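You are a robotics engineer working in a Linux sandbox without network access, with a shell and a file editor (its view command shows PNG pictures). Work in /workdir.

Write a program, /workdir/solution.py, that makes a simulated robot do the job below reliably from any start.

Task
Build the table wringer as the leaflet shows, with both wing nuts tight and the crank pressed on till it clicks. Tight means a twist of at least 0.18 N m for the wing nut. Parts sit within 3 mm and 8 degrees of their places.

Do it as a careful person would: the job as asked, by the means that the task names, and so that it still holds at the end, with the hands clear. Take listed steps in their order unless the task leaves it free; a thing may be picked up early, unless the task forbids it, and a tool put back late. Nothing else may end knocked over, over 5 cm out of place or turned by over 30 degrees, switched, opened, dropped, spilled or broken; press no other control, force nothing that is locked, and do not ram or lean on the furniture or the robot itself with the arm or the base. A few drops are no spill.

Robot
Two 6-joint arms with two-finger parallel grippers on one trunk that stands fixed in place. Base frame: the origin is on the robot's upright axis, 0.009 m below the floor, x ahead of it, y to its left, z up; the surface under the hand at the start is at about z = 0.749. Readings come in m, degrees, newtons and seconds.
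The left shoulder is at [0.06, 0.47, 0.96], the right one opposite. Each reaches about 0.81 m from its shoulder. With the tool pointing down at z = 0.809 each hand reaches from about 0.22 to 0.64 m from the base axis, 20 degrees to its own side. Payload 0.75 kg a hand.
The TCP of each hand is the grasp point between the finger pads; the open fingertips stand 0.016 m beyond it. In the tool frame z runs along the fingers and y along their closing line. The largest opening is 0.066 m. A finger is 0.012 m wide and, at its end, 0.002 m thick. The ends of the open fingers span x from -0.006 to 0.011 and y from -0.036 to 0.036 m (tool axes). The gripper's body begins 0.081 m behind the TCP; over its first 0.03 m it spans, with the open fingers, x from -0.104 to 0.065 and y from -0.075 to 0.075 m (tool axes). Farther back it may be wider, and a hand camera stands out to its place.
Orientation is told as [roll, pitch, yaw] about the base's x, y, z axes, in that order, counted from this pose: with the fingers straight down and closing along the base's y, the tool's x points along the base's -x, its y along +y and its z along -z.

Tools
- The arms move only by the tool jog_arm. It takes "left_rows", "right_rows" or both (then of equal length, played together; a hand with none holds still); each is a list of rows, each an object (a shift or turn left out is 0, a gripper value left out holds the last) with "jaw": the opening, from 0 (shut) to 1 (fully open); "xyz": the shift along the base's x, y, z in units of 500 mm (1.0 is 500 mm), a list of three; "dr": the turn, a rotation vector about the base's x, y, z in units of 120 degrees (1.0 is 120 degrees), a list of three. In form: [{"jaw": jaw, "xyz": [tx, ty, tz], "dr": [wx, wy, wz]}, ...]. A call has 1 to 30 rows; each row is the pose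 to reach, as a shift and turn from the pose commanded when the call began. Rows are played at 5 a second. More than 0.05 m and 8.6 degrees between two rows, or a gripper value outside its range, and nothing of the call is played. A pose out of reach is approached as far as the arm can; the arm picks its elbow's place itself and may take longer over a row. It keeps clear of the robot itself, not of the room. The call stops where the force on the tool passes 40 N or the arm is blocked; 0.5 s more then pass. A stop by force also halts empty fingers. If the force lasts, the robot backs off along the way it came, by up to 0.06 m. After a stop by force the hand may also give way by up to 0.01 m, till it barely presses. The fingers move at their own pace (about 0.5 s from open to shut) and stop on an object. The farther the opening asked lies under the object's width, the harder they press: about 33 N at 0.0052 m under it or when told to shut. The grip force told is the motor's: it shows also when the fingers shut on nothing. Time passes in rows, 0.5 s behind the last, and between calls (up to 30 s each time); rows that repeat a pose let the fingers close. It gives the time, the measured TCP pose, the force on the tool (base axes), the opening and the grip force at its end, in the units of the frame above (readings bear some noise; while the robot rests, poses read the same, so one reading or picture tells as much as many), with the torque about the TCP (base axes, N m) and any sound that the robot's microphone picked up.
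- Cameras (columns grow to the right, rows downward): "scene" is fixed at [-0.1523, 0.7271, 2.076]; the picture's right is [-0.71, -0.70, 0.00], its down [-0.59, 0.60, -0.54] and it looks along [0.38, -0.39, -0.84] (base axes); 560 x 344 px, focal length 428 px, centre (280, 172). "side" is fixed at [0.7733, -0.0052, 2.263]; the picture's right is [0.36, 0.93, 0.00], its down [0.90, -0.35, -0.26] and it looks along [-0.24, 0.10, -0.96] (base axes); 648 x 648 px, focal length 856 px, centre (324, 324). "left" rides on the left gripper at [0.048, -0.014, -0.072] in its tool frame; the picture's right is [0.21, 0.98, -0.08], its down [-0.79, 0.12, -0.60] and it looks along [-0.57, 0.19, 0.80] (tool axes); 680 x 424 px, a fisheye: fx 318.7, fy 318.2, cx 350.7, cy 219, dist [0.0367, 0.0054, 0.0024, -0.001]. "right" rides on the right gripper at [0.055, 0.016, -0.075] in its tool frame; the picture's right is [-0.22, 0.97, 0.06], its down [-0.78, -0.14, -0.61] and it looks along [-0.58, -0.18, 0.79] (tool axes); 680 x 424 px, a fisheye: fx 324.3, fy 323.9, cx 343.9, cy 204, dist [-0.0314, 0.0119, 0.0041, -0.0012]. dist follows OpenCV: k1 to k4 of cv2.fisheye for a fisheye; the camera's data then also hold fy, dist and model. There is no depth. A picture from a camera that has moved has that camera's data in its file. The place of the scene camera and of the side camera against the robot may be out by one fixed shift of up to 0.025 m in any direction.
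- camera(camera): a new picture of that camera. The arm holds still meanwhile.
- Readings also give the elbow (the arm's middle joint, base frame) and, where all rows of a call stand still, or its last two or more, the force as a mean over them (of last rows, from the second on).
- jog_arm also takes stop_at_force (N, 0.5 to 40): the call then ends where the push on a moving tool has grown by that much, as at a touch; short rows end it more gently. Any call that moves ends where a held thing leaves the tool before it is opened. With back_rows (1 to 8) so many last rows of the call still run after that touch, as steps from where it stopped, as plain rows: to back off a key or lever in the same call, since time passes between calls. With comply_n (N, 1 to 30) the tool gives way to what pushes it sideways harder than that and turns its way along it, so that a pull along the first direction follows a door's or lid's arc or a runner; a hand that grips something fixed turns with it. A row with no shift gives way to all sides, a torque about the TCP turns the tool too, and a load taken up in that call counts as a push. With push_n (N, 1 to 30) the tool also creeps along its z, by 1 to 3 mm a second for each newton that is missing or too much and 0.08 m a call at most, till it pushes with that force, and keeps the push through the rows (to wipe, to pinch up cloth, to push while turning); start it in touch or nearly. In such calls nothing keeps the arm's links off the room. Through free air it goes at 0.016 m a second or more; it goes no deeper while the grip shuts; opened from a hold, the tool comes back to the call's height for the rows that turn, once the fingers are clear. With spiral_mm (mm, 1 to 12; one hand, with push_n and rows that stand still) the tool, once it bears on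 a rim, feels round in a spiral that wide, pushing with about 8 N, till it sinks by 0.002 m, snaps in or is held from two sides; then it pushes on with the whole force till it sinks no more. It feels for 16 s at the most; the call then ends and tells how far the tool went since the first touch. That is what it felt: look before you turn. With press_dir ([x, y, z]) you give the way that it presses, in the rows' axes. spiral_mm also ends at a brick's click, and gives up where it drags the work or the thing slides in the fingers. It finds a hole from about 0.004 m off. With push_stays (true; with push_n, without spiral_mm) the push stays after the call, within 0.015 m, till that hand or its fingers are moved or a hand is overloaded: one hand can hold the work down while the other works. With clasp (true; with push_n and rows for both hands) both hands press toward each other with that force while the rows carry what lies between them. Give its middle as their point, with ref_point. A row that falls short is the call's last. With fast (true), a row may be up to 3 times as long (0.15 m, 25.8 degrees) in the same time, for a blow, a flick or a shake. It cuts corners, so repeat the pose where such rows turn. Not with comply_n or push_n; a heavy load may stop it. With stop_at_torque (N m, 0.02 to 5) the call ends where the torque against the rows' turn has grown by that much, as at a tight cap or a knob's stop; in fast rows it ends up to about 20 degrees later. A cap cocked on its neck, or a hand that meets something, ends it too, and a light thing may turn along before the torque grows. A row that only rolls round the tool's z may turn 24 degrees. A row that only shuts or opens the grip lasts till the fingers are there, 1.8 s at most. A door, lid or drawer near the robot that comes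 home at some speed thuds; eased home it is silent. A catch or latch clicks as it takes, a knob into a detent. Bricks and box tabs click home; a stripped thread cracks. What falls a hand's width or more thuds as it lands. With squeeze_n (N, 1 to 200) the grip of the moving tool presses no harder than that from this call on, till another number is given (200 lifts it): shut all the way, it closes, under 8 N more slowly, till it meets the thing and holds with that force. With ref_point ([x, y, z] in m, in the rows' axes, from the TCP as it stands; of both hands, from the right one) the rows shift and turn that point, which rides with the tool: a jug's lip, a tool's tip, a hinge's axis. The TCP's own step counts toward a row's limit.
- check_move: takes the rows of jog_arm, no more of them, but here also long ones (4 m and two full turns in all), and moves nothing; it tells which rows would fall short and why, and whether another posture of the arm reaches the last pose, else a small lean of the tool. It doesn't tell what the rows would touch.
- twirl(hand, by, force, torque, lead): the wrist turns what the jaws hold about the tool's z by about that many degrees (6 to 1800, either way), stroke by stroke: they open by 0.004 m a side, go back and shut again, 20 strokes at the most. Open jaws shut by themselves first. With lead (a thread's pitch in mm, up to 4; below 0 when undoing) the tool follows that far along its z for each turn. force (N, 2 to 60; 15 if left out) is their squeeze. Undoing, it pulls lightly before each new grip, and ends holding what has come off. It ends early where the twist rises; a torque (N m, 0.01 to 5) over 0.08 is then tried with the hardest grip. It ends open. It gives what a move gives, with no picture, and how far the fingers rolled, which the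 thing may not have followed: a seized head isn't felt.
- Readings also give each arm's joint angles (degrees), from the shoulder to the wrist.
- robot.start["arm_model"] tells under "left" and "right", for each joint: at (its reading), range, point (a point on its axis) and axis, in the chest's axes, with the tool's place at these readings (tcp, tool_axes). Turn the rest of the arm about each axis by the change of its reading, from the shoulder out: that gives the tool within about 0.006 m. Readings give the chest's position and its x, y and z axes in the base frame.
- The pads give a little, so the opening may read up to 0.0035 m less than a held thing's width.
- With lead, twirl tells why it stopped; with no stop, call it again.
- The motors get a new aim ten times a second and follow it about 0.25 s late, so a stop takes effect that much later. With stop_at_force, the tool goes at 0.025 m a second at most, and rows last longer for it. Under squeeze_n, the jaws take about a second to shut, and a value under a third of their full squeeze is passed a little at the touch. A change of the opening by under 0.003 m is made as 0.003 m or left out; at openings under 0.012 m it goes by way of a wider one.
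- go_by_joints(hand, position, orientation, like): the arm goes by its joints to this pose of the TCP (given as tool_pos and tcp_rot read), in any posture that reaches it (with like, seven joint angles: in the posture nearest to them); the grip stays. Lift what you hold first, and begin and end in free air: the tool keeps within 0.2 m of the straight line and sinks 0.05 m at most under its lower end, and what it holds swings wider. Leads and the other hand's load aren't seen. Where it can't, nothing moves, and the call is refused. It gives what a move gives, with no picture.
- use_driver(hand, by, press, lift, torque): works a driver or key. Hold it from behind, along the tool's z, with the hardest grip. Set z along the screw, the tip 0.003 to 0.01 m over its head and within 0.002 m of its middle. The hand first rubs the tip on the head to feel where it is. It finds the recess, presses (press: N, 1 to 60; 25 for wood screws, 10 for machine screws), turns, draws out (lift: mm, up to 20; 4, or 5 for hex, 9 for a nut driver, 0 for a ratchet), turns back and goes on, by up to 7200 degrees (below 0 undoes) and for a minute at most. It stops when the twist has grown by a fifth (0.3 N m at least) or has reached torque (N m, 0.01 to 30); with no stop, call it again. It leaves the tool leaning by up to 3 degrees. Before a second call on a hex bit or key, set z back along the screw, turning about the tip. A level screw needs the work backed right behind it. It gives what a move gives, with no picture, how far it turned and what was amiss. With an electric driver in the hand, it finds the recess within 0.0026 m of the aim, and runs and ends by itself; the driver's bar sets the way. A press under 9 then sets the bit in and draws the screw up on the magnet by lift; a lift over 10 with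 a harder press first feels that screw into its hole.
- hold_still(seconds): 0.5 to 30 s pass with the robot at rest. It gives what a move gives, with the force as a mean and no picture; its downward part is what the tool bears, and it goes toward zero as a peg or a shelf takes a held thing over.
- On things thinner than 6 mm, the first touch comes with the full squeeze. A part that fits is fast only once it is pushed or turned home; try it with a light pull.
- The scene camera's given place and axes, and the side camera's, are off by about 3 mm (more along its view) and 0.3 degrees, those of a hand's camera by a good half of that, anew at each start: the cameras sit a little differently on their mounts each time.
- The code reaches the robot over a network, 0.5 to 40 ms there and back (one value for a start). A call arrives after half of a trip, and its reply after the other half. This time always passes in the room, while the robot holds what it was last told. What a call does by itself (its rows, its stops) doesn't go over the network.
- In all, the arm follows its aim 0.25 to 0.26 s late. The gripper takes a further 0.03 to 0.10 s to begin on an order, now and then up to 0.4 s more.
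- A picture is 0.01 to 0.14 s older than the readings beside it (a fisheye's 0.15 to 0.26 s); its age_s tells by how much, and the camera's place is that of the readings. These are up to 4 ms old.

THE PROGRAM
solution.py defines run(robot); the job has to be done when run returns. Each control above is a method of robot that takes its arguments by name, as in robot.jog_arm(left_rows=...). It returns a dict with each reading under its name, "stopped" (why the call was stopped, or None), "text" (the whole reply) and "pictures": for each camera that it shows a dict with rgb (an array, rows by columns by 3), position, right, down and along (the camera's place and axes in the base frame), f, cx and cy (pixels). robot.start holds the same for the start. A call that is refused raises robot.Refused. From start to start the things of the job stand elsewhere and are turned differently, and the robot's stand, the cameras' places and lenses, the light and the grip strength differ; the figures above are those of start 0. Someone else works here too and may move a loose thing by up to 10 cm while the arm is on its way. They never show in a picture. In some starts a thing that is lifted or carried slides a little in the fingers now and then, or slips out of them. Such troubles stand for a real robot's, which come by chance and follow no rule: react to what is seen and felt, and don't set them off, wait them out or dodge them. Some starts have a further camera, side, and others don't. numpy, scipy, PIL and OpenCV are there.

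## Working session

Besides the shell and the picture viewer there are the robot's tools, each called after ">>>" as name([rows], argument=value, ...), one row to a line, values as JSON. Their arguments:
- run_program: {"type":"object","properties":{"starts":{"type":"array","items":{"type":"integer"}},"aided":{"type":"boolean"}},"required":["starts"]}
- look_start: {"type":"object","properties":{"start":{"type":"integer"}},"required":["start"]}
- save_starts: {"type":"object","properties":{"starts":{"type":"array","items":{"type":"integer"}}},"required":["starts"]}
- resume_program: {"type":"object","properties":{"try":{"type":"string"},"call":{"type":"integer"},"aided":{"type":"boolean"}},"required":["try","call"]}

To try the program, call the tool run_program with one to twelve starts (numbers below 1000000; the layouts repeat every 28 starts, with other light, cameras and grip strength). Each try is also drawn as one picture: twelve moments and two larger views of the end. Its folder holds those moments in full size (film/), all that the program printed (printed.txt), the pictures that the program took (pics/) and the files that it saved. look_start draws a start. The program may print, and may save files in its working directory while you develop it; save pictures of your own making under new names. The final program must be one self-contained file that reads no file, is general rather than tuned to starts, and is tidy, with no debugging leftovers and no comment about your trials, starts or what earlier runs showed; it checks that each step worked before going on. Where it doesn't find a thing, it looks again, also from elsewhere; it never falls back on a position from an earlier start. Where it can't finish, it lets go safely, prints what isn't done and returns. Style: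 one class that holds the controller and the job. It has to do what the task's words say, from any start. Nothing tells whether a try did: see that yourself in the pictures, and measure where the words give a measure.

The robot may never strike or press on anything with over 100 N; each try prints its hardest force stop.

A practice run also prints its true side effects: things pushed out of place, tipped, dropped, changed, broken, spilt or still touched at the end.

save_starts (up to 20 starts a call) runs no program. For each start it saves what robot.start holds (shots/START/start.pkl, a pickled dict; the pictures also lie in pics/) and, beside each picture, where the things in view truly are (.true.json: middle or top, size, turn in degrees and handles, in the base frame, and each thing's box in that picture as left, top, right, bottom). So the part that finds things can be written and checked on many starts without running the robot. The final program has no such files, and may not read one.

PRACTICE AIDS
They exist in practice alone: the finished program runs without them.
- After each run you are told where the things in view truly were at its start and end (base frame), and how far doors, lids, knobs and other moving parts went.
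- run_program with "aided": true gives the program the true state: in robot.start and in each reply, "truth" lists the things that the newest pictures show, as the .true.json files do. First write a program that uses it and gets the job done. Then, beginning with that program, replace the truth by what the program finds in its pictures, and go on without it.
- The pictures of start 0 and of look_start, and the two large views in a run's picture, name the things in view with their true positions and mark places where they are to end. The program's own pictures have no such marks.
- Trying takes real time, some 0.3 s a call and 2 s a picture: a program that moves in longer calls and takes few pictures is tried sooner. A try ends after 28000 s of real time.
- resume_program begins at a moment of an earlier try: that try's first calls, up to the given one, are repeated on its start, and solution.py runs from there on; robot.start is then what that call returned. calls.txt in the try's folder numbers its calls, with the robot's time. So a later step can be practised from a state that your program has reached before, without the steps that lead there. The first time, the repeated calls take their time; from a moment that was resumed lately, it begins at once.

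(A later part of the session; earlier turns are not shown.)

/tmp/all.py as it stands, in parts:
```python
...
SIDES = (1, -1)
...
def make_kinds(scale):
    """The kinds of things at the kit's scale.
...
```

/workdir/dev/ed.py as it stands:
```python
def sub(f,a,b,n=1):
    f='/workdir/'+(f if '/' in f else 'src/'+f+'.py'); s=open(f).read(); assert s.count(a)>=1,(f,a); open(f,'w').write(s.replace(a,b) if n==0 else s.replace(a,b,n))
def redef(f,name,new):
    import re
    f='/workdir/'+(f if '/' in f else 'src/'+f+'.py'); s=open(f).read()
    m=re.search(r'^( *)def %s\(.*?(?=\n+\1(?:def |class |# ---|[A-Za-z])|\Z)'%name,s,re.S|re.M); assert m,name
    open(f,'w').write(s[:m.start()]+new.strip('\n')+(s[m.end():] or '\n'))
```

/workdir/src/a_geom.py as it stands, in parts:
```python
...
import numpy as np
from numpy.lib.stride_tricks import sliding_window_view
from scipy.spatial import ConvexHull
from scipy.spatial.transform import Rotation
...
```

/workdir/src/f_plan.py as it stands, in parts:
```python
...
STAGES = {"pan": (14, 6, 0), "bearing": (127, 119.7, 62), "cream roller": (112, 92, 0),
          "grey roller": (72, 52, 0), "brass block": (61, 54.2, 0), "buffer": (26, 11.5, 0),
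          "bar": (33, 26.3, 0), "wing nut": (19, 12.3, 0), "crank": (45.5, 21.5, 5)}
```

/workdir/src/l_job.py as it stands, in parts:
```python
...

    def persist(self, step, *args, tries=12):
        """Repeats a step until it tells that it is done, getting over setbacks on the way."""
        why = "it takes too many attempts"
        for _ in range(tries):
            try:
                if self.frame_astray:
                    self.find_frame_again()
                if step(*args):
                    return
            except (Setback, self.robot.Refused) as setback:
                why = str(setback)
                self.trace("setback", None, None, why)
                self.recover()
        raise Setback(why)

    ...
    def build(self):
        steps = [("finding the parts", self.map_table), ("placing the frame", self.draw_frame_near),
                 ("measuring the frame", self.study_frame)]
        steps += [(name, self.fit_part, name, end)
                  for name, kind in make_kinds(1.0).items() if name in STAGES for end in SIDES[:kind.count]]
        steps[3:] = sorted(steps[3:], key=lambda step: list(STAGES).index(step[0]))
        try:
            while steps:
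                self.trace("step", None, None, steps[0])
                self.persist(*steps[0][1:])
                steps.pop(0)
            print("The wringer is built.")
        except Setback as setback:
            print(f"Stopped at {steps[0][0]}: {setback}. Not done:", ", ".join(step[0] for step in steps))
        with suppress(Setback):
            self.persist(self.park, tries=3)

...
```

```bash
cd /workdir && cat src/f_plan.py src/i_plan.py src/f_tow.py
```

```text
# ---------------------------------------------------------------- room on the table

CELL, MAP_CORNER, MAP_SIZE = 2.5 * MM, np.array([-0.1, -1.0]), np.array([460, 880])
MARGINS = np.array([1.5, 4, 7, 12, 20, 32]) * MM


def level(pose, height):
    """The pose with the same place and heading that stands upright at a height."""
    return shift(*pose[:2, 3], height) @ rz(heading(pose[:3, 0]))


def grid(step, height):
    x, y = np.mgrid[0.17:0.9:step, -0.85:1.1:step]
    return np.dstack([x, y, np.full_like(x, height)])


def middle(thing):
    return apply(thing.pose, thing.kind.form.centre)


def corners_of(thing):
    return apply(thing.pose, thing.kind.form.corners)


def berth(points, corners):
    """How far, seen from above, points lie outside the hull of some corners."""
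    sides = ConvexHull(corners[:, :2]).equations
    return (points[..., :2] @ sides[:, :2].T + sides[:, 2]).max(-1)


def sketch(form, count=60):
    """A few points spread over a shape's edges."""
    points = np.vstack([form.corners, form.points, form.rims[:, :3] - form.rims[:, 6:7] * [0, 0, 1]
                        * np.abs(form.rims[:, 3:4])])
    chosen, far = [], norm(points - form.centre)
    while len(chosen) < count and far.max() > 0.011:
        chosen.append(points[far.argmax()])
        far = np.minimum(far if len(chosen) > 1 else np.inf, norm(points - chosen[-1]))
    return np.array(chosen)


def cells_of(points):
    return np.clip((points[..., :2] - MAP_CORNER) / CELL + 0.5, 0, MAP_SIZE - 1).astype(np.int32)


def relief(bodies, table):
    """Heights of the table, the robot's stand and the bodies, widened by each of the margins."""
    x, y = MAP_CORNER[:, None, None] + CELL * np.mgrid[:MAP_SIZE[0], :MAP_SIZE[1]]
    heights = np.where((x < 0.18) & (np.abs(y) < 0.64), 0.85, table).astype(np.float32)
    heights[np.hypot(x - 0.06, np.abs(y) - 0.47) < 0.085] = 1.0
    for form, pose in bodies:
        cells = cells_of(apply(pose, form.corners))
        area = tuple(slice(a, b + 1) for a, b in zip(cells.min(0), cells.max(0)))
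        eye = apply(pose, form.centre) + [0, 0, 60]
        beams = unit(np.dstack([x[area], y[area], 0 * x[area] + table]).reshape(-1, 3) - eye)
        top = eye[2] + cast(form, apply(inv(pose), eye), beams @ pose[:3, :3])[0] * beams[:, 2]
        top = np.where(top > table, np.maximum(top, table + 6 * MM), table)
        heights[area] = np.maximum(heights[area], top.reshape(x[area].shape))
    discs = [np.uint8(np.hypot(*np.mgrid[-13:14, -13:14]) <= m / CELL + 0.5) for m in MARGINS]
    return Record(table=table, tops=np.dstack([cv2.dilate(heights, disc) for disc in discs])
                  .reshape(-1, len(MARGINS)))


def headroom(ground, points):
    """For each set of points and each margin, the least height above the relief."""
    cells = cells_of(points)
    tops = ground.tops[cells[..., 0] * MAP_SIZE[1] + cells[..., 1]]
    return (points[..., 2:].astype(np.float32) - tops).min(-2)


def clearance(ground, points):
    """For each set of points, by how many of the margins it is clear of the relief."""
    return (headroom(ground, points) > 0.8 * MARGINS).sum(-1)


def finger_points(opening):
    sections = [(16, -2.6, 7.6, 0, 2), (8, -5.4, 9.2, 1, 5.5), (0, -8.2, 10.8, 1.5, 9),
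                (-12, -12.5, 13.2, 3, 14), (-30, -19, 17, 4, 22), (-44, -25, 26, 3, 31),
                (-62, -31, 28, 3, 35)]
    return np.array([(x, side * (opening / MM / 2 + y), z) for z, x0, x1, y0, y1 in sections
                     for side in SIDES for x, y in ((x0, y0), (x0, y1), (x1, y0), (x1, y1),
                                                    ((x0 + x1) / 2, y1))]) * MM


def palm_points():
    across = np.interp(np.linspace(-108, 72, 9), [-108, -45, 45, 72], [32, 77, 77, 36])
    points = [(x, y, -60) for x in (32, 51, 70) for y in (-34, -12, 12, 34)]
    for x, half in zip(np.linspace(-108, 72, 9), across):
        points += [(x, y, -78) for y in np.linspace(-half, half, round(half / 11) + 1)]
        points += [(x, side * half, z) for side in SIDES for z in (-112, -145)]
    return np.array(points) * MM


def prod_poses():
    """Poses in which a corner of the shut fingertips pushes on a shaft's end, clear of the cheek.

    The end lies at the origin and faces along x.
    """
    tools = np.array([rz(way) @ rx(lean) @ rz(roll) @ DOWN for way in range(-10, 191, 10)
                      for lean in (40, 50, 60, 70) for roll in range(-180, 1, 30)])
    tips = apply_each(tools, MM * np.array([(x, y, 16) for x in (-2.6, 7.6) for y in (-1.5, 1.5)]))
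    corners = tips[np.arange(len(tips)), tips[..., 0].argmin(1)]
    tools = shift(*-(corners + (tips.mean(1) - corners) * [0, 0.25, 0.25]).T) @ tools
    for points, face, width in ((finger_points(0), -0.005, 0.042), (PALM, 0.012, 0.052)):
        x, y, _ = apply_each(tools, points).T
        tools = tools[((x > face) | (np.abs(y) > width)).all(0)]
    return tools


PALM = palm_points()
PRODS = prod_poses()


def arm_points(tools, joints):
    """Points on the gripper's body and under the forearm."""
    waist, slope = np.radians(joints[..., 0]), np.radians(joints[..., 1] + joints[..., 2])
    along = np.stack([np.cos(waist) * np.sin(slope), np.sin(waist) * np.sin(slope), np.cos(slope)], -1)
    aside = np.stack([-np.sin(waist), np.cos(waist), 0 * waist], -1)
    axes = np.stack([along, aside, np.cross(aside, along)], -2)
    forearm = np.array([(-back, y, 0.04) for back in np.arange(0, 0.23, 0.028) for y in (-0.03, 0, 0.03)])
    wrist = apply_each(tools, np.array([[0, 0, -HAND]]))
    return np.concatenate([apply_each(tools, PALM), wrist + forearm @ axes], -2)


def effort(arm, tools, opening, ground, rise=0.04, weight=0):
    """How awkward it is for an arm to bring its tool to each pose; infinite where it cannot."""
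    joints = solve(arm, tools)
    room = np.minimum(leeway(joints), leeway(solve(arm, shift(z=rise) @ tools)) + 2)
    cost = np.where(room > 0, 4 * np.exp(-np.maximum(room, 0) / 6) + 2 * (1 + tools[..., 2, 2]), np.inf)
    cost += np.maximum([2 * (joints[..., 1] - 64), (np.abs(joints[..., 3]) - 105) / 5,
                        (26 - joints[..., 4]) / 3], 0).sum(0)
    if weight:
        spare = payload(joints) - weight
        cost += np.where(spare > -0.3, 40 * np.exp(-3 * np.maximum(spare, -0.3)), np.inf)
    can = np.isfinite(cost)
    fingers = headroom(ground, apply_each(tools[can], finger_points(opening))) > -1.5 * MM
    cost[can] += np.array([np.inf, 3, 1, 0.3, 0, 0, 0])[fingers.sum(-1)]
    can = np.isfinite(cost)
    body = clearance(ground, arm_points(tools[can], joints[can]))
    cost[can] += np.array([np.inf, 8, 3, 1.2, 0.4, 0, 0])[body]
    return cost


def grip_efforts(arms, kind, poses, ground, rise=0.04):
    """Efforts by arm, grip, pose and twin for holding a thing at some poses."""
    twins = np.reshape(poses, (-1, 1, 4, 4)) @ kind.twins
    return np.array([[effort(arm, twins @ grip.pose, grip.opening, ground, rise, kind.weight) + grip.cost
                      + slant_cost(kind, twins @ grip.pose) for grip in kind.grips] for arm in arms])


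def slant_cost(kind, tools):
    """The fingers close level, unless they hold something round."""
    round_thing = "roller" in kind.name or kind.name == "crank"
    return np.where(round_thing | (np.abs(tools[..., 2, 1]) < 0.25), 0, np.inf)


def relay(arms, thing, stops, final, ground, later, must_stop):
    """The first leg of the easiest way to get a thing into a grip from which it can be seated.

    final holds the effort of seating by arm and grip; on the way the thing may be put down at
    any of the stops, for another grip or the other arm.
    """
    here = grip_efforts(arms, thing.kind, thing.pose, ground)[:, :, 0] + thing.grudges
    onward = final + (np.inf if must_stop else 0)
    if (here.min(-1) + onward).min() > 9:
        there = grip_efforts(arms, thing.kind, stops.poses, later)
        if "roller" in thing.kind.name:
            sliding = Record(**{**vars(thing.kind), "weight": 0})
            ends = grip_efforts(arms, sliding, stops.poses[:len(stops.poses) // 3], later, 0.02)
            there = np.maximum(there, ends[:, :, stops.settles])
        holding, least = final, there.min(-1)
        for _ in range(4):
            lying_there = (least + holding[..., None]).min((0, 1))[stops.settles]
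            through = least + lying_there + stops.costs + 5
            holding = np.minimum(final, through.min(-1, initial=np.inf))
        onward = np.minimum(onward, through.min(-1, initial=np.inf))
    total = here + onward[..., None]
    a, g, t = np.unravel_index(total.argmin(), total.shape)
    if np.isinf(total.min()):
        raise Setback("no grip is within reach")
    leg = Record(arm=arms[a], grip=thing.kind.grips[g], twin=thing.kind.twins[t], choice=(a, g),
                 stop=None, lifts=True, cost=total.min())
    if must_stop or onward[a, g] < final[a, g]:
        i = through[a, g].argmin()
        twin = thing.kind.twins[there[a, g, i].argmin()]
        leg.stop, leg.settled = stops.poses[i] @ twin, stops.poses[stops.settles[i]]
    return leg


def odd_pinch(arms, thing, ground):
    """The easiest way to pinch a small thing about its middle, whichever way it is turned."""
    points, best = apply(thing.pose, sketch(thing.kind.form)), Record(cost=np.inf)
    boss = {"wing nut": (0, 0, 0.007), "crank": (0, 0, 0.013)}.get(thing.kind.name)
    centre = apply(thing.pose, boss or thing.kind.form.centre)
    points = points[norm(points - centre) < 0.036]
    for yaw in range(0, 360, 10):
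        extent = apply(rz(-yaw), points - centre)[:, 1]
        opening = min(np.ptp(extent) + 0.009, OPEN)
        tools = (shift(*centre) @ rz(yaw) @ shift(y=(extent.min() + extent.max()) / 2)
                 @ ry(np.arange(-55, 56, 5)) @ DOWN @ inv(TIP))
        for arm in arms:
            costs = effort(arm, tools, opening, ground, 0.02) + 30 * opening
            if costs.min() < best.cost:
                grip = Record(pose=inv(thing.pose) @ tools[costs.argmin()], width=None, opening=opening)
                best = Record(arm=arm, grip=grip, twin=SAME, stop=None, lifts=True, cost=costs.min())
    if np.isinf(best.cost):
        raise Setback("no hand can get at it")
    return best


def bar_slide(arms, bar, ground, plot):
    """A way to slide the bar by a corner of its head to where it can be lifted by its middle."""
    scale, centre, legs = bar.kind.form.high[0] / 155, middle(bar), []
    steps = [np.append(rz(way)[:3, 0] * length, [0, 0, turn]) for way in range(0, 360, 30)
             for length in (0.05, 0.1, 0.15) for turn in (0, 0.5, -0.5)]
    paths = np.array([[moved(bar.pose, t * step) for t in (0.2, 0.4, 0.6, 0.8, 1)] for step in steps])
    points = apply_each(paths, sketch(bar.kind.form) * [1, 1, 0])
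    stops = paths[(headroom(ground, points)[..., 1] > -0.005).all(1) & within(points, plot, 0).all((1, 2)), -1]
    onward = np.minimum(grip_efforts(arms, bar.kind, stops, ground).min((0, 1, 3)), 100 * stops[:, 0, 3])
    lugs = [grip for x in SIDES for y in SIDES for grip in pinches((x * CHEEK, y * 26, 7.5), rz(90), 40)]
    for arm, grip in ((arm, grip) for grip in sized(lugs, scale / MM) for arm in arms):
        costs = effort(arm, np.vstack([[bar.pose], stops]) @ grip.pose, grip.opening, ground, 0.01)
        legs += [Record(arm=arm, grip=grip, twin=SAME, stop=stop, lifts=False, cost=cost)
                 for stop, cost in zip(stops, costs[0] + costs[1:] + onward) if np.isfinite(cost)]
    if not legs:
        raise Setback("no hand can get at it")
    return min(legs, key=lambda leg: leg.cost + 5 * norm(leg.stop[:3, 3] - centre))


def free_stops(kind, ground, plot, lies=1, count=1000):
    """Poses on the bare table in which a thing may be put down, most of them between the arms.

    Each settles into one of them: a nut rights itself, and a roller is slid on along its axis.
    """
    dice, roller = np.random.default_rng(0), "roller" in kind.name
    x, y, yaw, luck = dice.uniform([0.2, -0.5, 0, 0], [0.75, 1, 360, 1], (40 * count, 4)).T
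    nearer, farther = (np.hypot(x - 0.06, np.abs(y) + side * 0.47) for side in (-1, 1))
    keep = (nearer < 0.66) & ((farther < 0.7) | (luck < (0.12 if kind.small or roller else 1)))
    order = np.argsort(roller * np.where(luck < 0.015, 0, nearer + farther)[keep], kind="stable")
    places = (shift(x[keep], y[keep], ground.table) @ rz(yaw[keep]))[order]
    lies = [shift(z=kind.form.high[2])] if roller else kind.lies[:lies + (kind.name in ("crank", "wing nut"))]
    points = np.vstack([apply(lie, sketch(kind.form)) for lie in lies]) * [1, 1, 0]

    def costs_at(places):
        spread = apply_each(places, np.vstack([points, points[:24] * [1, 0.2, 0]]))
        free = (headroom(ground, spread) > -2 * MM).sum(1) * within(spread, plot, 0.04 * kind.small).all(1)
        return np.where(free >= 4 + kind.small, (6 - free) * 0.7, np.inf)

    places = places[np.isfinite(costs_at(places))][:count * (1 + roller) // len(kind.twins) // len(lies)]
    landings = [(lie, 0, i) for i, lie in enumerate(lies)]
    if kind.name == "wing nut":
        landings += [(shift(z=abs(lean) / 8 * MM) @ ry(lean), (lean / 12) ** 2, 1) for lean in (10, -10, 18, -18)]
    if roller:
        landings += [(shift(x) @ lies[0], 8 + costs_at(places @ shift(x)), 0) for x in (0.14, -0.14)]
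    return Record(poses=np.vstack([places @ lie for lie, _, _ in landings]),
                  costs=np.hstack([costs_at(places) + cost for _, cost, _ in landings]),
                  settles=np.hstack([np.arange(len(places)) + i * len(places) for _, _, i in landings]))


def raised(arm, joints, height):
    """The posture with the tool that much higher, drawn in as far as the arm's reach demands."""
    if not height:
        return joints
    pose = shift(z=height) @ forward(arm.name, joints)
    wrist = pose[:3, 3] - HAND * pose[:3, 2] - SHOULDER[arm.name]
    most = np.sqrt(max(0.598 ** 2 - wrist[2] ** 2, 0.01))
    pose[:2, 3] -= unit(wrist[:2]) * max(0, norm(wrist[:2]) - most)
    return np.clip(postures(arm.name, pose), JOINT_LOW, JOINT_HIGH)


def way_off(arm, tool, ground):
    """The direction in which a tool best leaves a pose: back along itself, or else more upwards."""
    ways = unit(np.linspace(-tool[:3, 2], [0, 0, 1], 4))
    tools = np.array([shift(*ways.T * far) @ tool for far in (0.025, 0.05, 0.075)])
    clear = clearance(ground, arm_points(tools, solve(arm, tools))).min(0)
    return ways[np.minimum(clear, 4).argmax()]


def safest_route(arm, goal, carried, ground):
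    """Postures from the arm's aim to the goal that keep the hand and its load off the relief.

    It also gives the clearance of each step.
    """
    heights = (0, 0.04, 0.1, 0.17, 0.26)
    ups, downs = ([raised(arm, joints, height) for height in heights
                   if not height or forward(arm.name, joints)[2, 3] + height < ground.table + 0.42]
                  for joints in (arm.aim, goal))

    def leg(a, b):
        path = np.linspace(a, b, 2 + int(norm((b - a) * [1, 1, 0.6, 0.4, 0.4, 0.3]) / 1.5))
        tools = biased(arm.name, arm.bias, path)
        points = np.concatenate([apply_each(tools, carried), arm_points(tools, path)], 1)
        clear = clearance(ground, points)
        risk = np.array([400, 60, 25, 10, 4, 2, 1])[clear]
        return Record(cost=(risk[1:] + risk[:-1]) @ norm(np.diff(points, axis=0)).max(1),
                      path=path[1:], clear=clear[1:])

    climbs, descents = ([leg(a, b) for a, b in zip(ups, ups[1:])],
                        [leg(b, a) for a, b in zip(downs, downs[1:])])
    legs = min(([*climbs[:i], leg(ups[i], downs[j]), *descents[:j][::-1]]
                for i, j in np.ndindex(len(ups), len(downs))),
               key=lambda legs: sum(leg.cost for leg in legs))
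    return np.vstack([arm.aim, *(leg.path for leg in legs)]), np.hstack([leg.clear for leg in legs])


def seat_of(name, end, scale):
    """Where a part belongs, in the frame's axes; end tells which cheek it goes to."""
    x, y, z = {"pan": (0, 0, 7), "bearing": (CHEEK, 0, SLOT_FLOOR), "cream roller": (0, 0, 80.5),
               "grey roller": (0, 0, 120.5), "brass block": (CHEEK, 0, 125.5),
               "buffer": (CHEEK, 0, 160), "bar": (0, 0, POST_TOP),
               "wing nut": (CHEEK, STUD, POST_TOP + 14), "crank": (158.5, 0, 80.5)}[name]
    return shift(*np.array([x * end, y, z]) * scale * MM) @ ry(90 * (name == "crank"))


def turns_at_seat(name):
    """The turns about its own z that a part is free to have at its seat."""
    return rz(np.arange(0, 360, 15)) if name in ("wing nut", "crank") else SAME[None]


def swing_cost(cranks):
    """Let go with its handle high, a crank that is not yet home would swing off."""
    return 12 * np.maximum(cranks[..., 2, 0] + 0.7, 0)


def short_of(name, seat, distance):
    """The pose in which a part has that far left to go to its seat, in the frame's axes."""
    return (shift(x=distance) if name == "crank" else shift(z=distance)) @ seat


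def misfit(name, pose, place):
    """The gap from a place to a part's pose in the frame's axes, but for the turn that is free."""
    if name in ("pan", "bearing", "brass block", "bar"):
        return gap(pose, place)
    axis = 0 if "roller" in name else 2
    return np.append((pose - place)[:3, 3], np.cross(place[:3, axis], pose[:3, axis]))


def sits(kind, error):
    if kind.name == "pan":   # anywhere in its pocket, but not with an edge on the rim
        highest = error[2] + np.abs(error[3:5]) @ kind.form.high[1::-1]
        return norm(error[:2]) < 3.2 * MM and highest < 3.5 * MM
    return norm(error[:3]) < 2.6 * MM and norm(error[3:]) < np.radians(6)
STAGES = {"pan": (14, 6, 0), "bearing": (127, 119.7, 62), "cream roller": (112, 92, 0),
          "grey roller": (72, 52, 0), "brass block": (61, 54.2, 0), "buffer": (26, 11.5, 0),
          "bar": (33, 26.3, 0), "wing nut": (19, 12.3, 0), "crank": (45.5, 21.5, 5)}

    # ------------------------------------------------------------ planning

    def ground(self, *without, extra=()):
        return relief([*self.bodies(*without), *extra], self.table)

    def surroundings(self, *also):
        """The relief without the wringer."""
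        return self.ground(self.frame, *(thing for thing in self.things if thing.kind.name in STAGES),
                           extra=[(thing.kind.form, thing.pose) for thing in also])

    def seatings(self, thing, frame_pose):
        """The poses in which a part may sit, and the efforts by arm, grip and pose."""
        name = thing.kind.name
        lined_up, _, let_go = np.array(STAGES[name]) * self.scale * MM
        seats = seat_of(name, thing.end, self.scale) @ turns_at_seat(name)
        ground = self.ground(thing, self.frame, extra=[(self.frame.kind.form, frame_pose)])
        efforts = grip_efforts(self.arms.values(), thing.kind, frame_pose @ short_of(name, seats, let_go),
                               ground, 0.01 + (name != "crank") * (lined_up - let_go))
        efforts[:, [not grip.seats for grip in thing.kind.grips]] = np.inf
        if name == "crank":
            before = grip_efforts(self.arms.values(), thing.kind, frame_pose @ shift(lined_up) @ seats, ground, 0.015)
            efforts = np.maximum(efforts, before) + swing_cost(seats)[:, None]
        return (seats[:, None] @ thing.kind.twins).reshape(-1, 4, 4), efforts.reshape(*efforts.shape[:2], -1)

    def next_leg(self, thing):
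        """Plans a part's way to its seat, or out of the way of the frame if that is to move."""
        if thing.pose is None:
            self.search_again(thing)
        arms, ground, clearing = list(self.arms.values()), self.ground(thing), len(self.swept) > 0
        goal = self.swept[-1] if clearing else self.frame.pose
        final = self.seatings(thing, goal)[1].min(-1)
        if np.isinf(final.min()) and not clearing:
            raise Setback("no hand can reach its seat")
        thing.pose = shift(z=max(0, self.table - corners_of(thing)[:, 2].min())) @ thing.pose
        tipped = thing.pose[2, :3] @ thing.kind.lies[0][2, :3] < 0.7
        try:
            return relay(arms, thing, self.stops_for(thing, 4 if tipped else 1),
                         np.minimum(final, 20) if clearing else final, ground,
                         self.ground(thing, extra=[(self.frame.kind.form, goal)]), clearing)
        except Setback:
            if thing.kind.name == "bar" and grip_efforts(arms, thing.kind, thing.pose, ground).min() > 30:
                return bar_slide(arms, thing, ground, self.plot)
            if not thing.kind.small and thing.kind.name != "crank":
                raise
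        overhead = [other for other in self.things if "roller" in other.kind.name and other.seated]
        try:
            return odd_pinch(arms, thing, self.ground(thing, *overhead))
        except Setback:
            self.lose(thing)
            raise

    def stops_for(self, thing, lies):
        ahead = self.ground(thing, extra=[(self.frame.kind.form, pose) for pose in self.swept[::-2]])
        return free_stops(thing.kind, ahead, self.plot, lies)

    def next_pulls(self):
        loose = [thing for thing in self.things if thing.kind.name in STAGES]
        rollers = [thing for thing in loose if "roller" in thing.kind.name]
        fixed = self.ground(self.frame, *(thing for thing in loose if "roller" not in thing.kind.name))
        return plan_tow(self.arms["left"], self.frame, self.kinds, self.scale, fixed,
                        self.ground(self.frame), self.plot, np.array([middle(t) for t in rollers]))

    def in_the_way(self):
        """The loose parts that the frame would meet or shut in, in the order to move them."""
        outer = self.frame.kind.form.corners[:8]
        rims, found = apply_each(np.array([self.frame.pose, *self.swept]), outer), []
        for thing in self.things:
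            if thing.pose is None or thing.kind.name not in STAGES or "roller" in thing.kind.name:
                continue
            points = apply(thing.pose, sketch(thing.kind.form))
            gaps = [berth(points, rim).min() for rim in rims]
            if min(gaps) < min(0.01, gaps[0] - 0.003) or gaps[-1] < min(0.03, gaps[0] - 0.003):
                found.append(thing)
            elif gaps[-1] < min(0.07, gaps[0]) or not thing.kind.small:
                later = self.ground(thing, self.frame, extra=[(self.frame.kind.form, self.swept[-1])])
                if grip_efforts(self.arms.values(), thing.kind, thing.pose, later).min() > 7:
                    found.append(thing)
        return sorted(found, key=lambda thing: (not thing.kind.small, -thing.kind.form.radius))


# ---------------------------------------------------------------- towing the frame

GYRATION = 0.168   # how far from its middle the frame's friction acts, at the nominal scale


def towed(pose, post, targets, scale, steps=10):
    """The poses that the frame slides through while one post is pulled straight to each target."""
    yaw = np.full(len(targets), heading(pose[:3, 0]))
    start, poses = apply(pose, post)[:2], []
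    stride = (targets - start) / steps
    for i in range(1, steps + 1):
        for _ in range(3):
            lever = rz(yaw)[:, :2, :2] @ post[:2]
            twist = lever[:, 0] * stride[:, 1] - lever[:, 1] * stride[:, 0]
            yaw = yaw + np.degrees(twist / ((GYRATION * scale) ** 2 + post[:2] @ post[:2])) / 3
        poses.append(shift(*(start + i * stride).T, pose[2, 3]) @ rz(yaw) @ shift(*-post[:2]))
    return np.stack(poses, 1)


def remoteness(poses, scale, rollers):
    """How ill the frame's poses suit the left arm's upright hand, and the way to the rollers."""
    posts = apply_each(poses, np.array([(end * CHEEK, y, 0) for end in SIDES for y in (0, STUD)])
                       * scale * MM)[..., :2]
    out = posts - SHOULDER["left"][:2]
    bearing = np.degrees(np.arctan2(out[..., 1], out[..., 0])).min(-1)
    beside = norm(posts[..., None, :] - rollers[:, :2]).min((-1, -2))
    excess = [(norm(out).max(-1) - 0.512) / 0.011, (0.29 - norm(out).min(-1)) / 0.015,
              (-42 - bearing) / 6, (0.15 - beside) / 0.015]
    return np.square(np.maximum(excess, 0)).sum(0)


def plan_tow(arm, frame, kinds, scale, fixed, loose, plot, rollers):
    """Pulls that bring the frame into easy reach: for each, the post and the poses passed."""
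    base = frame.kind.form.high
    rim = np.array([(x * base[0], y * base[1], 0) for x in np.linspace(-1, 1, 17)
                    for y in np.linspace(-1, 1, 9) if max(abs(x), abs(y)) == 1])
    strides = np.array([rz(way)[:2, 0] * length for way in range(0, 360, 15)
                        for length in (0.03, 0.06, 0.1, 0.15, 0.2, 0.26, 0.33)])
    seats = shift(0.005) @ seat_of("crank", 1, scale) @ turns_at_seat("crank")[:, None]
    cranks = seats @ np.array([grip.pose for grip in kinds["crank"].grips if grip.seats])
    alone = relief([(frame.kind.form, shift(0.6, 0, 0.7)),
                    (kinds["bar"].form, shift(0.6, 0, 0.72) @ seat_of("bar", 1, scale))], 0.7)
    usable = (clearance(alone, apply_each(shift(0.6, 0, 0.7) @ cranks, PALM)) > 3) & (cranks[..., 2, 2] < -0.4)
    cranks, swings = cranks[usable], (swing_cost(seats) * usable)[usable]
    cranks, clamps = np.array([cranks, shift(0.05) @ cranks]), clamp_paths(scale)[:, [0, -1]]
    prods = rz(180) @ shift(0.175 * scale, 0, 0.08 * scale) @ PRODS

    def final_cost(pose):
        return (remoteness(pose, scale, rollers)
                + min(30, (effort(arm, pose @ cranks, 0.04, fixed, 0.015).max(0) + swings).min())
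                + min(40, effort(arm, pose @ clamps, OPEN, fixed, 0).max(1).min()) / 2
                + min(40, effort(arm, pose @ prods, 0, fixed, 0).min()) / 3)

    def pulls(pose, end):
        post = np.array([end * CHEEK, 0, 0]) * scale * MM
        paths = towed(pose, post, apply(pose, post)[:2] + strides, scale)
        points = apply_each(paths, rim)
        free = (headroom(fixed, points) > -2 * MM).sum(-1)
        free_now = (headroom(fixed, apply(pose, rim)) > -2 * MM).sum()
        squeeze = np.array([9, 4, 1.5, 0.5, 0.15, 0, 0])
        cost = (np.maximum(squeeze[free] - squeeze[free_now] * 0.6 ** np.arange(10), 0).sum(1)
                + 3 + 6 * norm(strides) + 2.5 * (headroom(loose, points)[..., 3] < -2 * MM).mean(1)
                + np.where(within(points, plot, 0.01).all((1, 2)), 0, np.inf))
        out = apply_each(paths, post[None])[:, :, 0, :2] - SHOULDER[arm.name][:2]
        arm_of_force = np.abs((out[..., ::-1] * [1, -1] * unit(strides)[:, None]).sum(-1))
        cost += 12 * np.maximum(arm_of_force * norm(out) / 0.49 ** 2 - 1, 0).max(1)
        grips = rz(90 - 90 * end) @ np.array([grip.pose for grip in frame.kind.grips])
        room = np.minimum(leeway(solve(arm, paths[:, 3::3, None] @ grips)).min(1),
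                          leeway(solve(arm, pose @ grips))).max(1)
        return paths, cost + np.where(room > 0, 4 * np.exp(-np.maximum(room, 0) / 6), np.inf)

    beam = [Record(pose=frame.pose, cost=0.0, pulls=[])]
    best = final_cost(frame.pose), []
    for _ in range(4):
        options = []
        for node, end in ((node, end) for node in beam for end in SIDES):
            paths, costs = pulls(node.pose, end)
            hope = node.cost + costs + 2 * np.sqrt(remoteness(paths[:, -1], scale, rollers))
            options += [Record(pose=paths[i, -1], cost=node.cost + costs[i], hope=hope[i],
                               pulls=[*node.pulls, Record(end=end, poses=paths[i])])
                        for i in np.flatnonzero(node.cost + costs < best[0])]
        beam = []
        for node in sorted(options, key=lambda node: node.hope)[:400]:
            apart = [norm(apply(node.pose - other.pose, rim[::8])).max() for other in beam]
            if len(beam) < 24 and min(apart, default=1) > 0.045:
                beam.append(node)
            if node.cost + remoteness(node.pose, scale, rollers) < best[0]:
                best = min(best, (node.cost + final_cost(node.pose), node.pulls), key=lambda b: b[0])
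    return best
```

```bash
cd /workdir/dev && python - <<'E'
from ed import *
sub('a_geom','from numpy.lib.stride_tricks import sliding_window_view\n','from scipy.ndimage import minimum_filter1d\n')
sub('l_job','''        steps = [("finding the parts", self.map_table), ("placing the frame", self.draw_frame_near),
                 ("measuring the frame", self.study_frame)]
        steps += [(name, self.fit_part, name, end)
                  for name, kind in make_kinds(1.0).items() if name in STAGES for end in SIDES[:kind.count]]
        steps[3:] = sorted(steps[3:], key=lambda step: list(STAGES).index(step[0]))
''','''        steps = [("finding the parts", self.map_table), ("placing the frame", self.draw_frame_near),
                 ("measuring the frame", self.study_frame)]
        kinds = make_kinds(1.0)
        steps += [(name, self.fit_part, name, end) for name in STAGES for end in SIDES[:kinds[name].count]]
''')
sub('l_job','tries=12','tries=20')
E
./mk dev/harness.py dev/xb.py; cat pall; cat harness.py xb.py; time ./pall
```

```text
#!/bin/bash
cd /workdir; dev/par p1.py $@ | sort -n; cd dev; python -c "
from util import *
cv2.imwrite('a.png',tile([cv2.imread('/tmp/L%02d.png'%s) for s in range(28)],4))"

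import sys,pickle,traceback,os,copy
np.set_printoptions(suppress=True,linewidth=220,precision=1)
class Spy:
    def __init__(s,r): s.r=r; s.n=0; s.start=r.start; s.Refused=r.Refused; s.truth={}; s.last=r.start; s.seen=[]; s.t=r.start.get('time_s',0); s.keep(r.start)
    def keep(s,o):
        if o.get('truth'): s.now=o['truth']; s.seen.append((s.n,o['truth']))
    def __getattr__(s,name):
        f=getattr(s.r,name)
        def g(**k):
            s.n+=1; o=f(**k); s.keep(o); s.last=o; s.t=o.get('time_s',s.t)
            if o.get('stopped'): log('  STOP',name,o['stopped'])
            for l in o.get('text','').split('\n'):
                if any(w in l for w in('sound','hear','click','thud','crack','microph')) or (name=='twirl' or 'push_n' in k) and not l.startswith(('left_','right_','chest','time')): log('  TEXT',l)
            return o
        return g
def log(*a): print('%4d %4.0f'%(SPY.n,SPY.t),*a,flush=True)
def six(g): return (np.asarray(g)*[1e3,1e3,1e3,57.3,57.3,57.3]).round(1)
def state(J): return {k:v for k,v in J.__dict__.items() if k not in('robot','reply')}
def checkpoint(J,name):
    pickle.dump(state(J),open('ck_%s_%d.pkl'%(name,SPY.n),'wb')); log('== checkpoint',name,'cpu %.0f'%time.process_time())
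def raw(v): return Record(hand=v.hand,lens=v.lens,joints=v.joints,rgb=v.rgb,width=v.width,n=getattr(v,'n',0))
VIEWS=[]
_snap=WringerJob.snap
def snap(J,arm):
    v=_snap(J,arm); v.n=SPY.n; r=raw(v); r.rgb=None; r.things=[(t.kind.name,t.pose) for t in J.things]; r.hold=getattr(arm,'hold',None) if arm.load else None; r.load=arm.load and arm.load.kind.name; r.bias=arm.bias; VIEWS.append(r); return v
WringerJob.snap=snap
def trace(J,what,view,thing,x):
    if what=='step': checkpoint(J,x[0].split()[0][:4]+(str(x[-1]) if len(x)>2 else '')); return
    if what=='setback': log('SETBACK',x,'['+'>'.join(f.name for f in traceback.extract_tb(sys.exc_info()[2])[-3:])+']'); return
    n=thing.kind.name[:5]
    if what=='width': return
    if what=='leg':
        T=thing.pose@x.twin@x.grip.pose; log('LEG',n,x.arm.name,'cost %.1f'%x.cost,'at',middle(thing)*1e3,'tilt %.0f'%angle(T[:3,2],[0,0,-1]),'odd' if not x.grip.width else 'seat' if x.stop is None else x.stop[:3,3]*1e3); return
    if view is None: log(' ',what,n,six(x),true_rel(J,thing) if what=='SEAT' else crank_rel(J) if what[:4] in('feel','prod','clam') else ''); return
    a=J.arms[view.hand]; old=a.tool@a.hold if what=='load' else thing.pose; new=nearest_twin(thing.kind,x.pose,old); B=inv(a.tool@TIP)
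    log(' ',what,n,'s%.0f w%.0f n%d'%(x.score*100,x.weakest*100,x.count),six(gap(B@new@inv(old)@inv(B),SAME) if what=='load' else gap(new,old)),'dw %.1f'%((a.width-a.grip.width)*1e3) if what=='load' else '')
    z=2; im=cv2.resize((255*(view.rgb[...,::-1]/255.)**.8).astype(np.uint8),None,fx=z,fy=z,interpolation=cv2.INTER_CUBIC) if getattr(view,'im',None) is None else view.im; view.im=im
    for p in edges_in(view,thing.kind.form,x.pose,J.bodies(thing),2.5).pixels: cv2.circle(im,tuple(np.round((p+.5)*z-.5).astype(int).tolist()),1,(255,255,0) if what=='frame' else (255,0,255),-1)
    cv2.imwrite('v%04d.jpg'%view.n,im,[1,80])
WringerJob.trace=trace
_follow=WringerJob.follow; MOVES=open('moves.txt','w')
def follow(J,arm,path,*a,**k):
    q=arm.joints; r=_follow(J,arm,path,*a,**k); T=biased(arm.name,arm.bias,path[-1]); B=inv(rz(path[-1][0]))
    print(SPY.n,sys._getframe(1).f_code.co_name,sys._getframe(2).f_code.co_name,len(path),'dq',path[-1]-q,'eq',arm.joints-path[-1],'err',six(gap(B@arm.tool,B@T)),'sag',arm.sag,'q',arm.joints,'lag',(arm.joints-postures(arm.name,arm.command))*10,arm.name,k.get('free',True),file=MOVES,flush=True); return r
WringerJob.follow=follow
TN={'frame':'frame','leaflet':'leaflet','bar':'top bar','pan':'drip','grey roller':'grey top','cream roller':'cream','rest':'rest','crank':'crank','buffer':'buffer','brass block':'brass','wing nut':'nut','bearing':'bearing'}
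def true_rel(J,t):
    T=[o for _,x in SPY.seen for o in x]
    if not T: return ''
    f=[o for o in T if 'frame' in o['name']][-1]; F=shift(*f['centre'][:2],f['foot_top_z'][0])@rz(heading(J.frame.pose[:3,0])); S=seat_of(t.kind.name,t.end,J.scale); c=apply(S,t.kind.form.centre)
    O=[o for o in SPY.now if TN[t.kind.name] in o['name']]
    if not O: return 'unseen'
    o=min(O,key=lambda o:norm(apply(inv(F),np.array(o['centre']))-c)); return '%s tilt %s yaw %s z %s'%((apply(inv(F),np.array(o['centre']))-c)*1e3,o['tilt'],o['yaw'],o['foot_top_z'])
def crank_rel(J):
    T=[o for _,x in SPY.seen for o in x]
    if not T: return ''
    L=lambda n:[o for o in T if n in o['name']][-1]; f=L('frame'); F=inv(shift(*f['centre'][:2],f['foot_top_z'][0])@rz(heading(J.frame.pose[:3,0]))); P=lambda n:apply(F,np.array(L(n)['centre']))*1e3; k=J.scale
    c=P('crank'); r=P('cream')[0]-12*k
    return 'T eng %.1f yz %s tilt %d cream %.1f grey %.1f'%(180*k+r-c[0]+44*k,c[1:]-[0,80.5*k],L('crank')['tilt'],r,P('grey top')[0])
def run(robot):
    global SPY
    sys.stdout=open('out.txt','w'); SPY=Spy(robot)
    if 'RESUME' in globals():
        J=WringerJob.__new__(WringerJob); J.robot=SPY; r=robot.start if 'left_tool_pos' in robot.start else SPY.hold_still(seconds=0.5)
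        C=[(f,pickle.load(open(f,'rb'))) for f in RESUME]
        f,c=min(C,key=lambda c:sum(norm(c[1]['arms'][h].joints-postures(h,read_tool(r,h))) for h in HANDS)); J.frame_astray=False; J.__dict__.update(c); J.note(r); SPY.n+=int(f[:-4].split('_')[-1]); log('resumed',f)
        if hasattr(J,'kinds'):
            J.kinds=make_kinds(J.scale)
            for t in J.things:
                if t.kind.name in STAGES or t is J.frame: t.kind=J.kinds[t.kind.name]; t.grudges=0
        if 'fixup' in globals(): fixup(J)
    else: J=WringerJob(SPY)
    try: main(J)
    except Exception: traceback.print_exc(file=sys.stdout)
    finally:
        checkpoint(J,'end'); pickle.dump((VIEWS,SPY.seen),open('views.pkl','wb')); sys.stdout.flush()
def main(J):
    J.build()
                                              ~~~~~^^^^^^^^^^^^^^^^^^
                                ~~~~^^^^^^^^
                       ~~~~^^^^^^^^^^^^^^^^^^^^^^^^
    P=cv2.convexHull(np.array([px(p) for p in apply(T,k.form.corners)]))
    for t in J.things: poly(im2,t.kind,t.pose,True)
    return np.asarray(points) @ pose[:3, :3].T + pose[:3, 3]
  File "/tmp/all.py", line 58, in apply
  File "/workdir/dev/p1.py", line 17, in poly
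  File "/workdir/dev/p1.py", line 33, in <module>
0 tow 16 x2 3s win:12 bar:5 pan:6 | pan1L bea7RL bea7RL cre0L gre0L bra5RL bra8L buf0L buf6RL bar0L win9RL win0L cra16RLg0 25s
Traceback (most recent call last):
TypeError: 'NoneType' object is not subscriptable
1 tow 16 x2 3s bea:7 win:13 bar:22 pan:11 | pan1L bea7RL bea2L cre0L gre0L bra10RL bra4L buf6RL buf6RL bar6L win7LL win12RL cra13RLg0 25s
2 tow 14 x2 3s bea:5 win:9 bar:5 pan:6 | pan1L bea0L bea6RL cre7RL gre7RL bra6RL bra6RL buf7RL buf6RL bar0L win3Rodd win0L cra18RLg0 30s
3 tow 16 x2 3s win:27 bar:5 pan:5 | pan0L bea7RL bea1L cre0L gre0L bra12RL bra0L buf6RL buf2L bar0L win8LL win9RL cra22RLg0 27s
4 tow 21 x2 4s pan:5 | pan0L bea1L bea10LL cre0L gre0L bra1L bra6RL buf6RL buf1L bar0L win14LLL win14LLL cra11LLg0 24s
5 tow 9 x1 2s bar:5 pan:6 | pan1L bea11RL bea7RL cre2L gre0L bra6RL bra0L buf1L buf6RL bar0L win17LL win14LLL cra10RLg0 22s
6 tow 11 x1 2s win:9 bar:5 pan:6 | pan0L bea6RL bea6RL cre0L gre0L bra5RL bra5Lodd buf6RL buf6RL bar0L win0L win8LL cra18RLg0 23s
7 tow 15 x1 4s win:1odd bar:5 pan:6 | pan1L bea7RL bea7RL cre1L gre0L bra25LL bra6RL buf6RL buf6RL bar0L win14LLL win15LLL cra12RLg0 28s
8 tow 12 x1 3s win:8 buf:5 bar:5 pan:6 | pan1L bea8RL bea8RL cre7RL gre7RL bra7RL bra10RL buf6RL buf0L bar0L win2Rodd win0L cra22RLg0 29s
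9 tow 17 x2 3s bea:6 bar:7 pan:5 | pan0L bea9RL bea0L cre0L gre0L bra6RL bra6RL buf2L buf6RL bar0L win13RRL win8RL cra29RLg0 26s
10 tow 26 x2 4s bea:6 bar:7 pan:9 | pan1L bea8RL bea1L cre27RLL gre4L bra6RL bra10RL buf6RL buf6RL bar0L win14LLL win14RLL cra12RLg0 32s
11 tow 14 x2 3s bar:5 pan:6 | pan0L bea7RL bea7RL cre10LL gre0L bra6RL bra6RL buf1L buf6RL bar0L win9RL win16LLL cra25RLg0 27s
12 tow 16 x1 4s bea:7 bar:14 pan:6 | pan1L bea1L bea7RL cre0L gre0L bra6RL bra4Lodd buf6LL buf2L bar0L win15RRL win14RRL cra9LLg0 26s
13 tow 19 x2 4s win:9 buf:5 bar:2 pan:7 | pan0L bea1L bea0L cre0L gre0L bra0L bra1L buf6RL buf0L bar1L win0L win13RRL cra24LLg0 26s
14 tow 14 x1 4s win:8 bar:6 pan:9 | pan1L bea8RL bea8RL cre0L gre0L bra6RL bra7RL buf7RL buf1L bar0L win0L win8LL cra12RLg0 25s
15 tow 15 x2 4s win:9 bar:7 pan:10 | pan2L bea12RL bea1L cre14RL gre7RL bra11RL bra6RL buf7RL buf7RL bar0L win15RRL win0L cra13RLg0 30s
16 tow 19 x2 4s bra:7 bar:15 pan:7 | pan1L bea8RL bea8RL creFAIL(0.61,-46) gre2L bra1L bra6RL buf6RL buf6RL bar4L win14LLL win10LL cra27RLg0 28s
17 tow 11 x1 2s win:15 buf:5 pan:6 | pan1L bea6RL bea9RL cre0L gre0L bra6RL bra20LL buf6RL buf0L bar10LL win8LL win3Rodd cra16RLg0 27s
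19 tow 11 x1 1s buf:6 bar:5 pan:6 | pan1L bea6RL bea0L cre1L gre0L bra0L bra6RL buf0L buf6RL bar0L win14RRL win15RRL cra24RLg0 24s
21 tow 17 x2 3s bar:5 pan:6 | pan1L bea7RL bea9LL cre0L gre0L bra6RL bra6RL buf0L buf6RL bar0L win9RL win9RL cra19RLg0 25s
23 tow 19 x2 4s bar:5 pan:7 | pan1L bea1L bea6RL cre0L gre0L bra6RL bra6RL buf6RL buf6RL bar0L win8RL win13LLL cra21RLg0 27s
25 tow 15 x2 3s win:8 bar:3 pan:6 | pan1L bea9RL bea8RL cre0L gre0L bra6RL bra7RL buf6RL buf0L bar3L win14RLL win0L cra18RLg0 23s
27 tow 20 x2 3s win:9 bar:6 pan:6 | pan1L bea9RL bea13RL cre14LL gre1L bra6RL bra11RL buf6RL buf6RL bar0L win0L win14LLL cra15RLg0 24s
real	6m4.513s
user	9m45.132s
sys	0m20.450s
```

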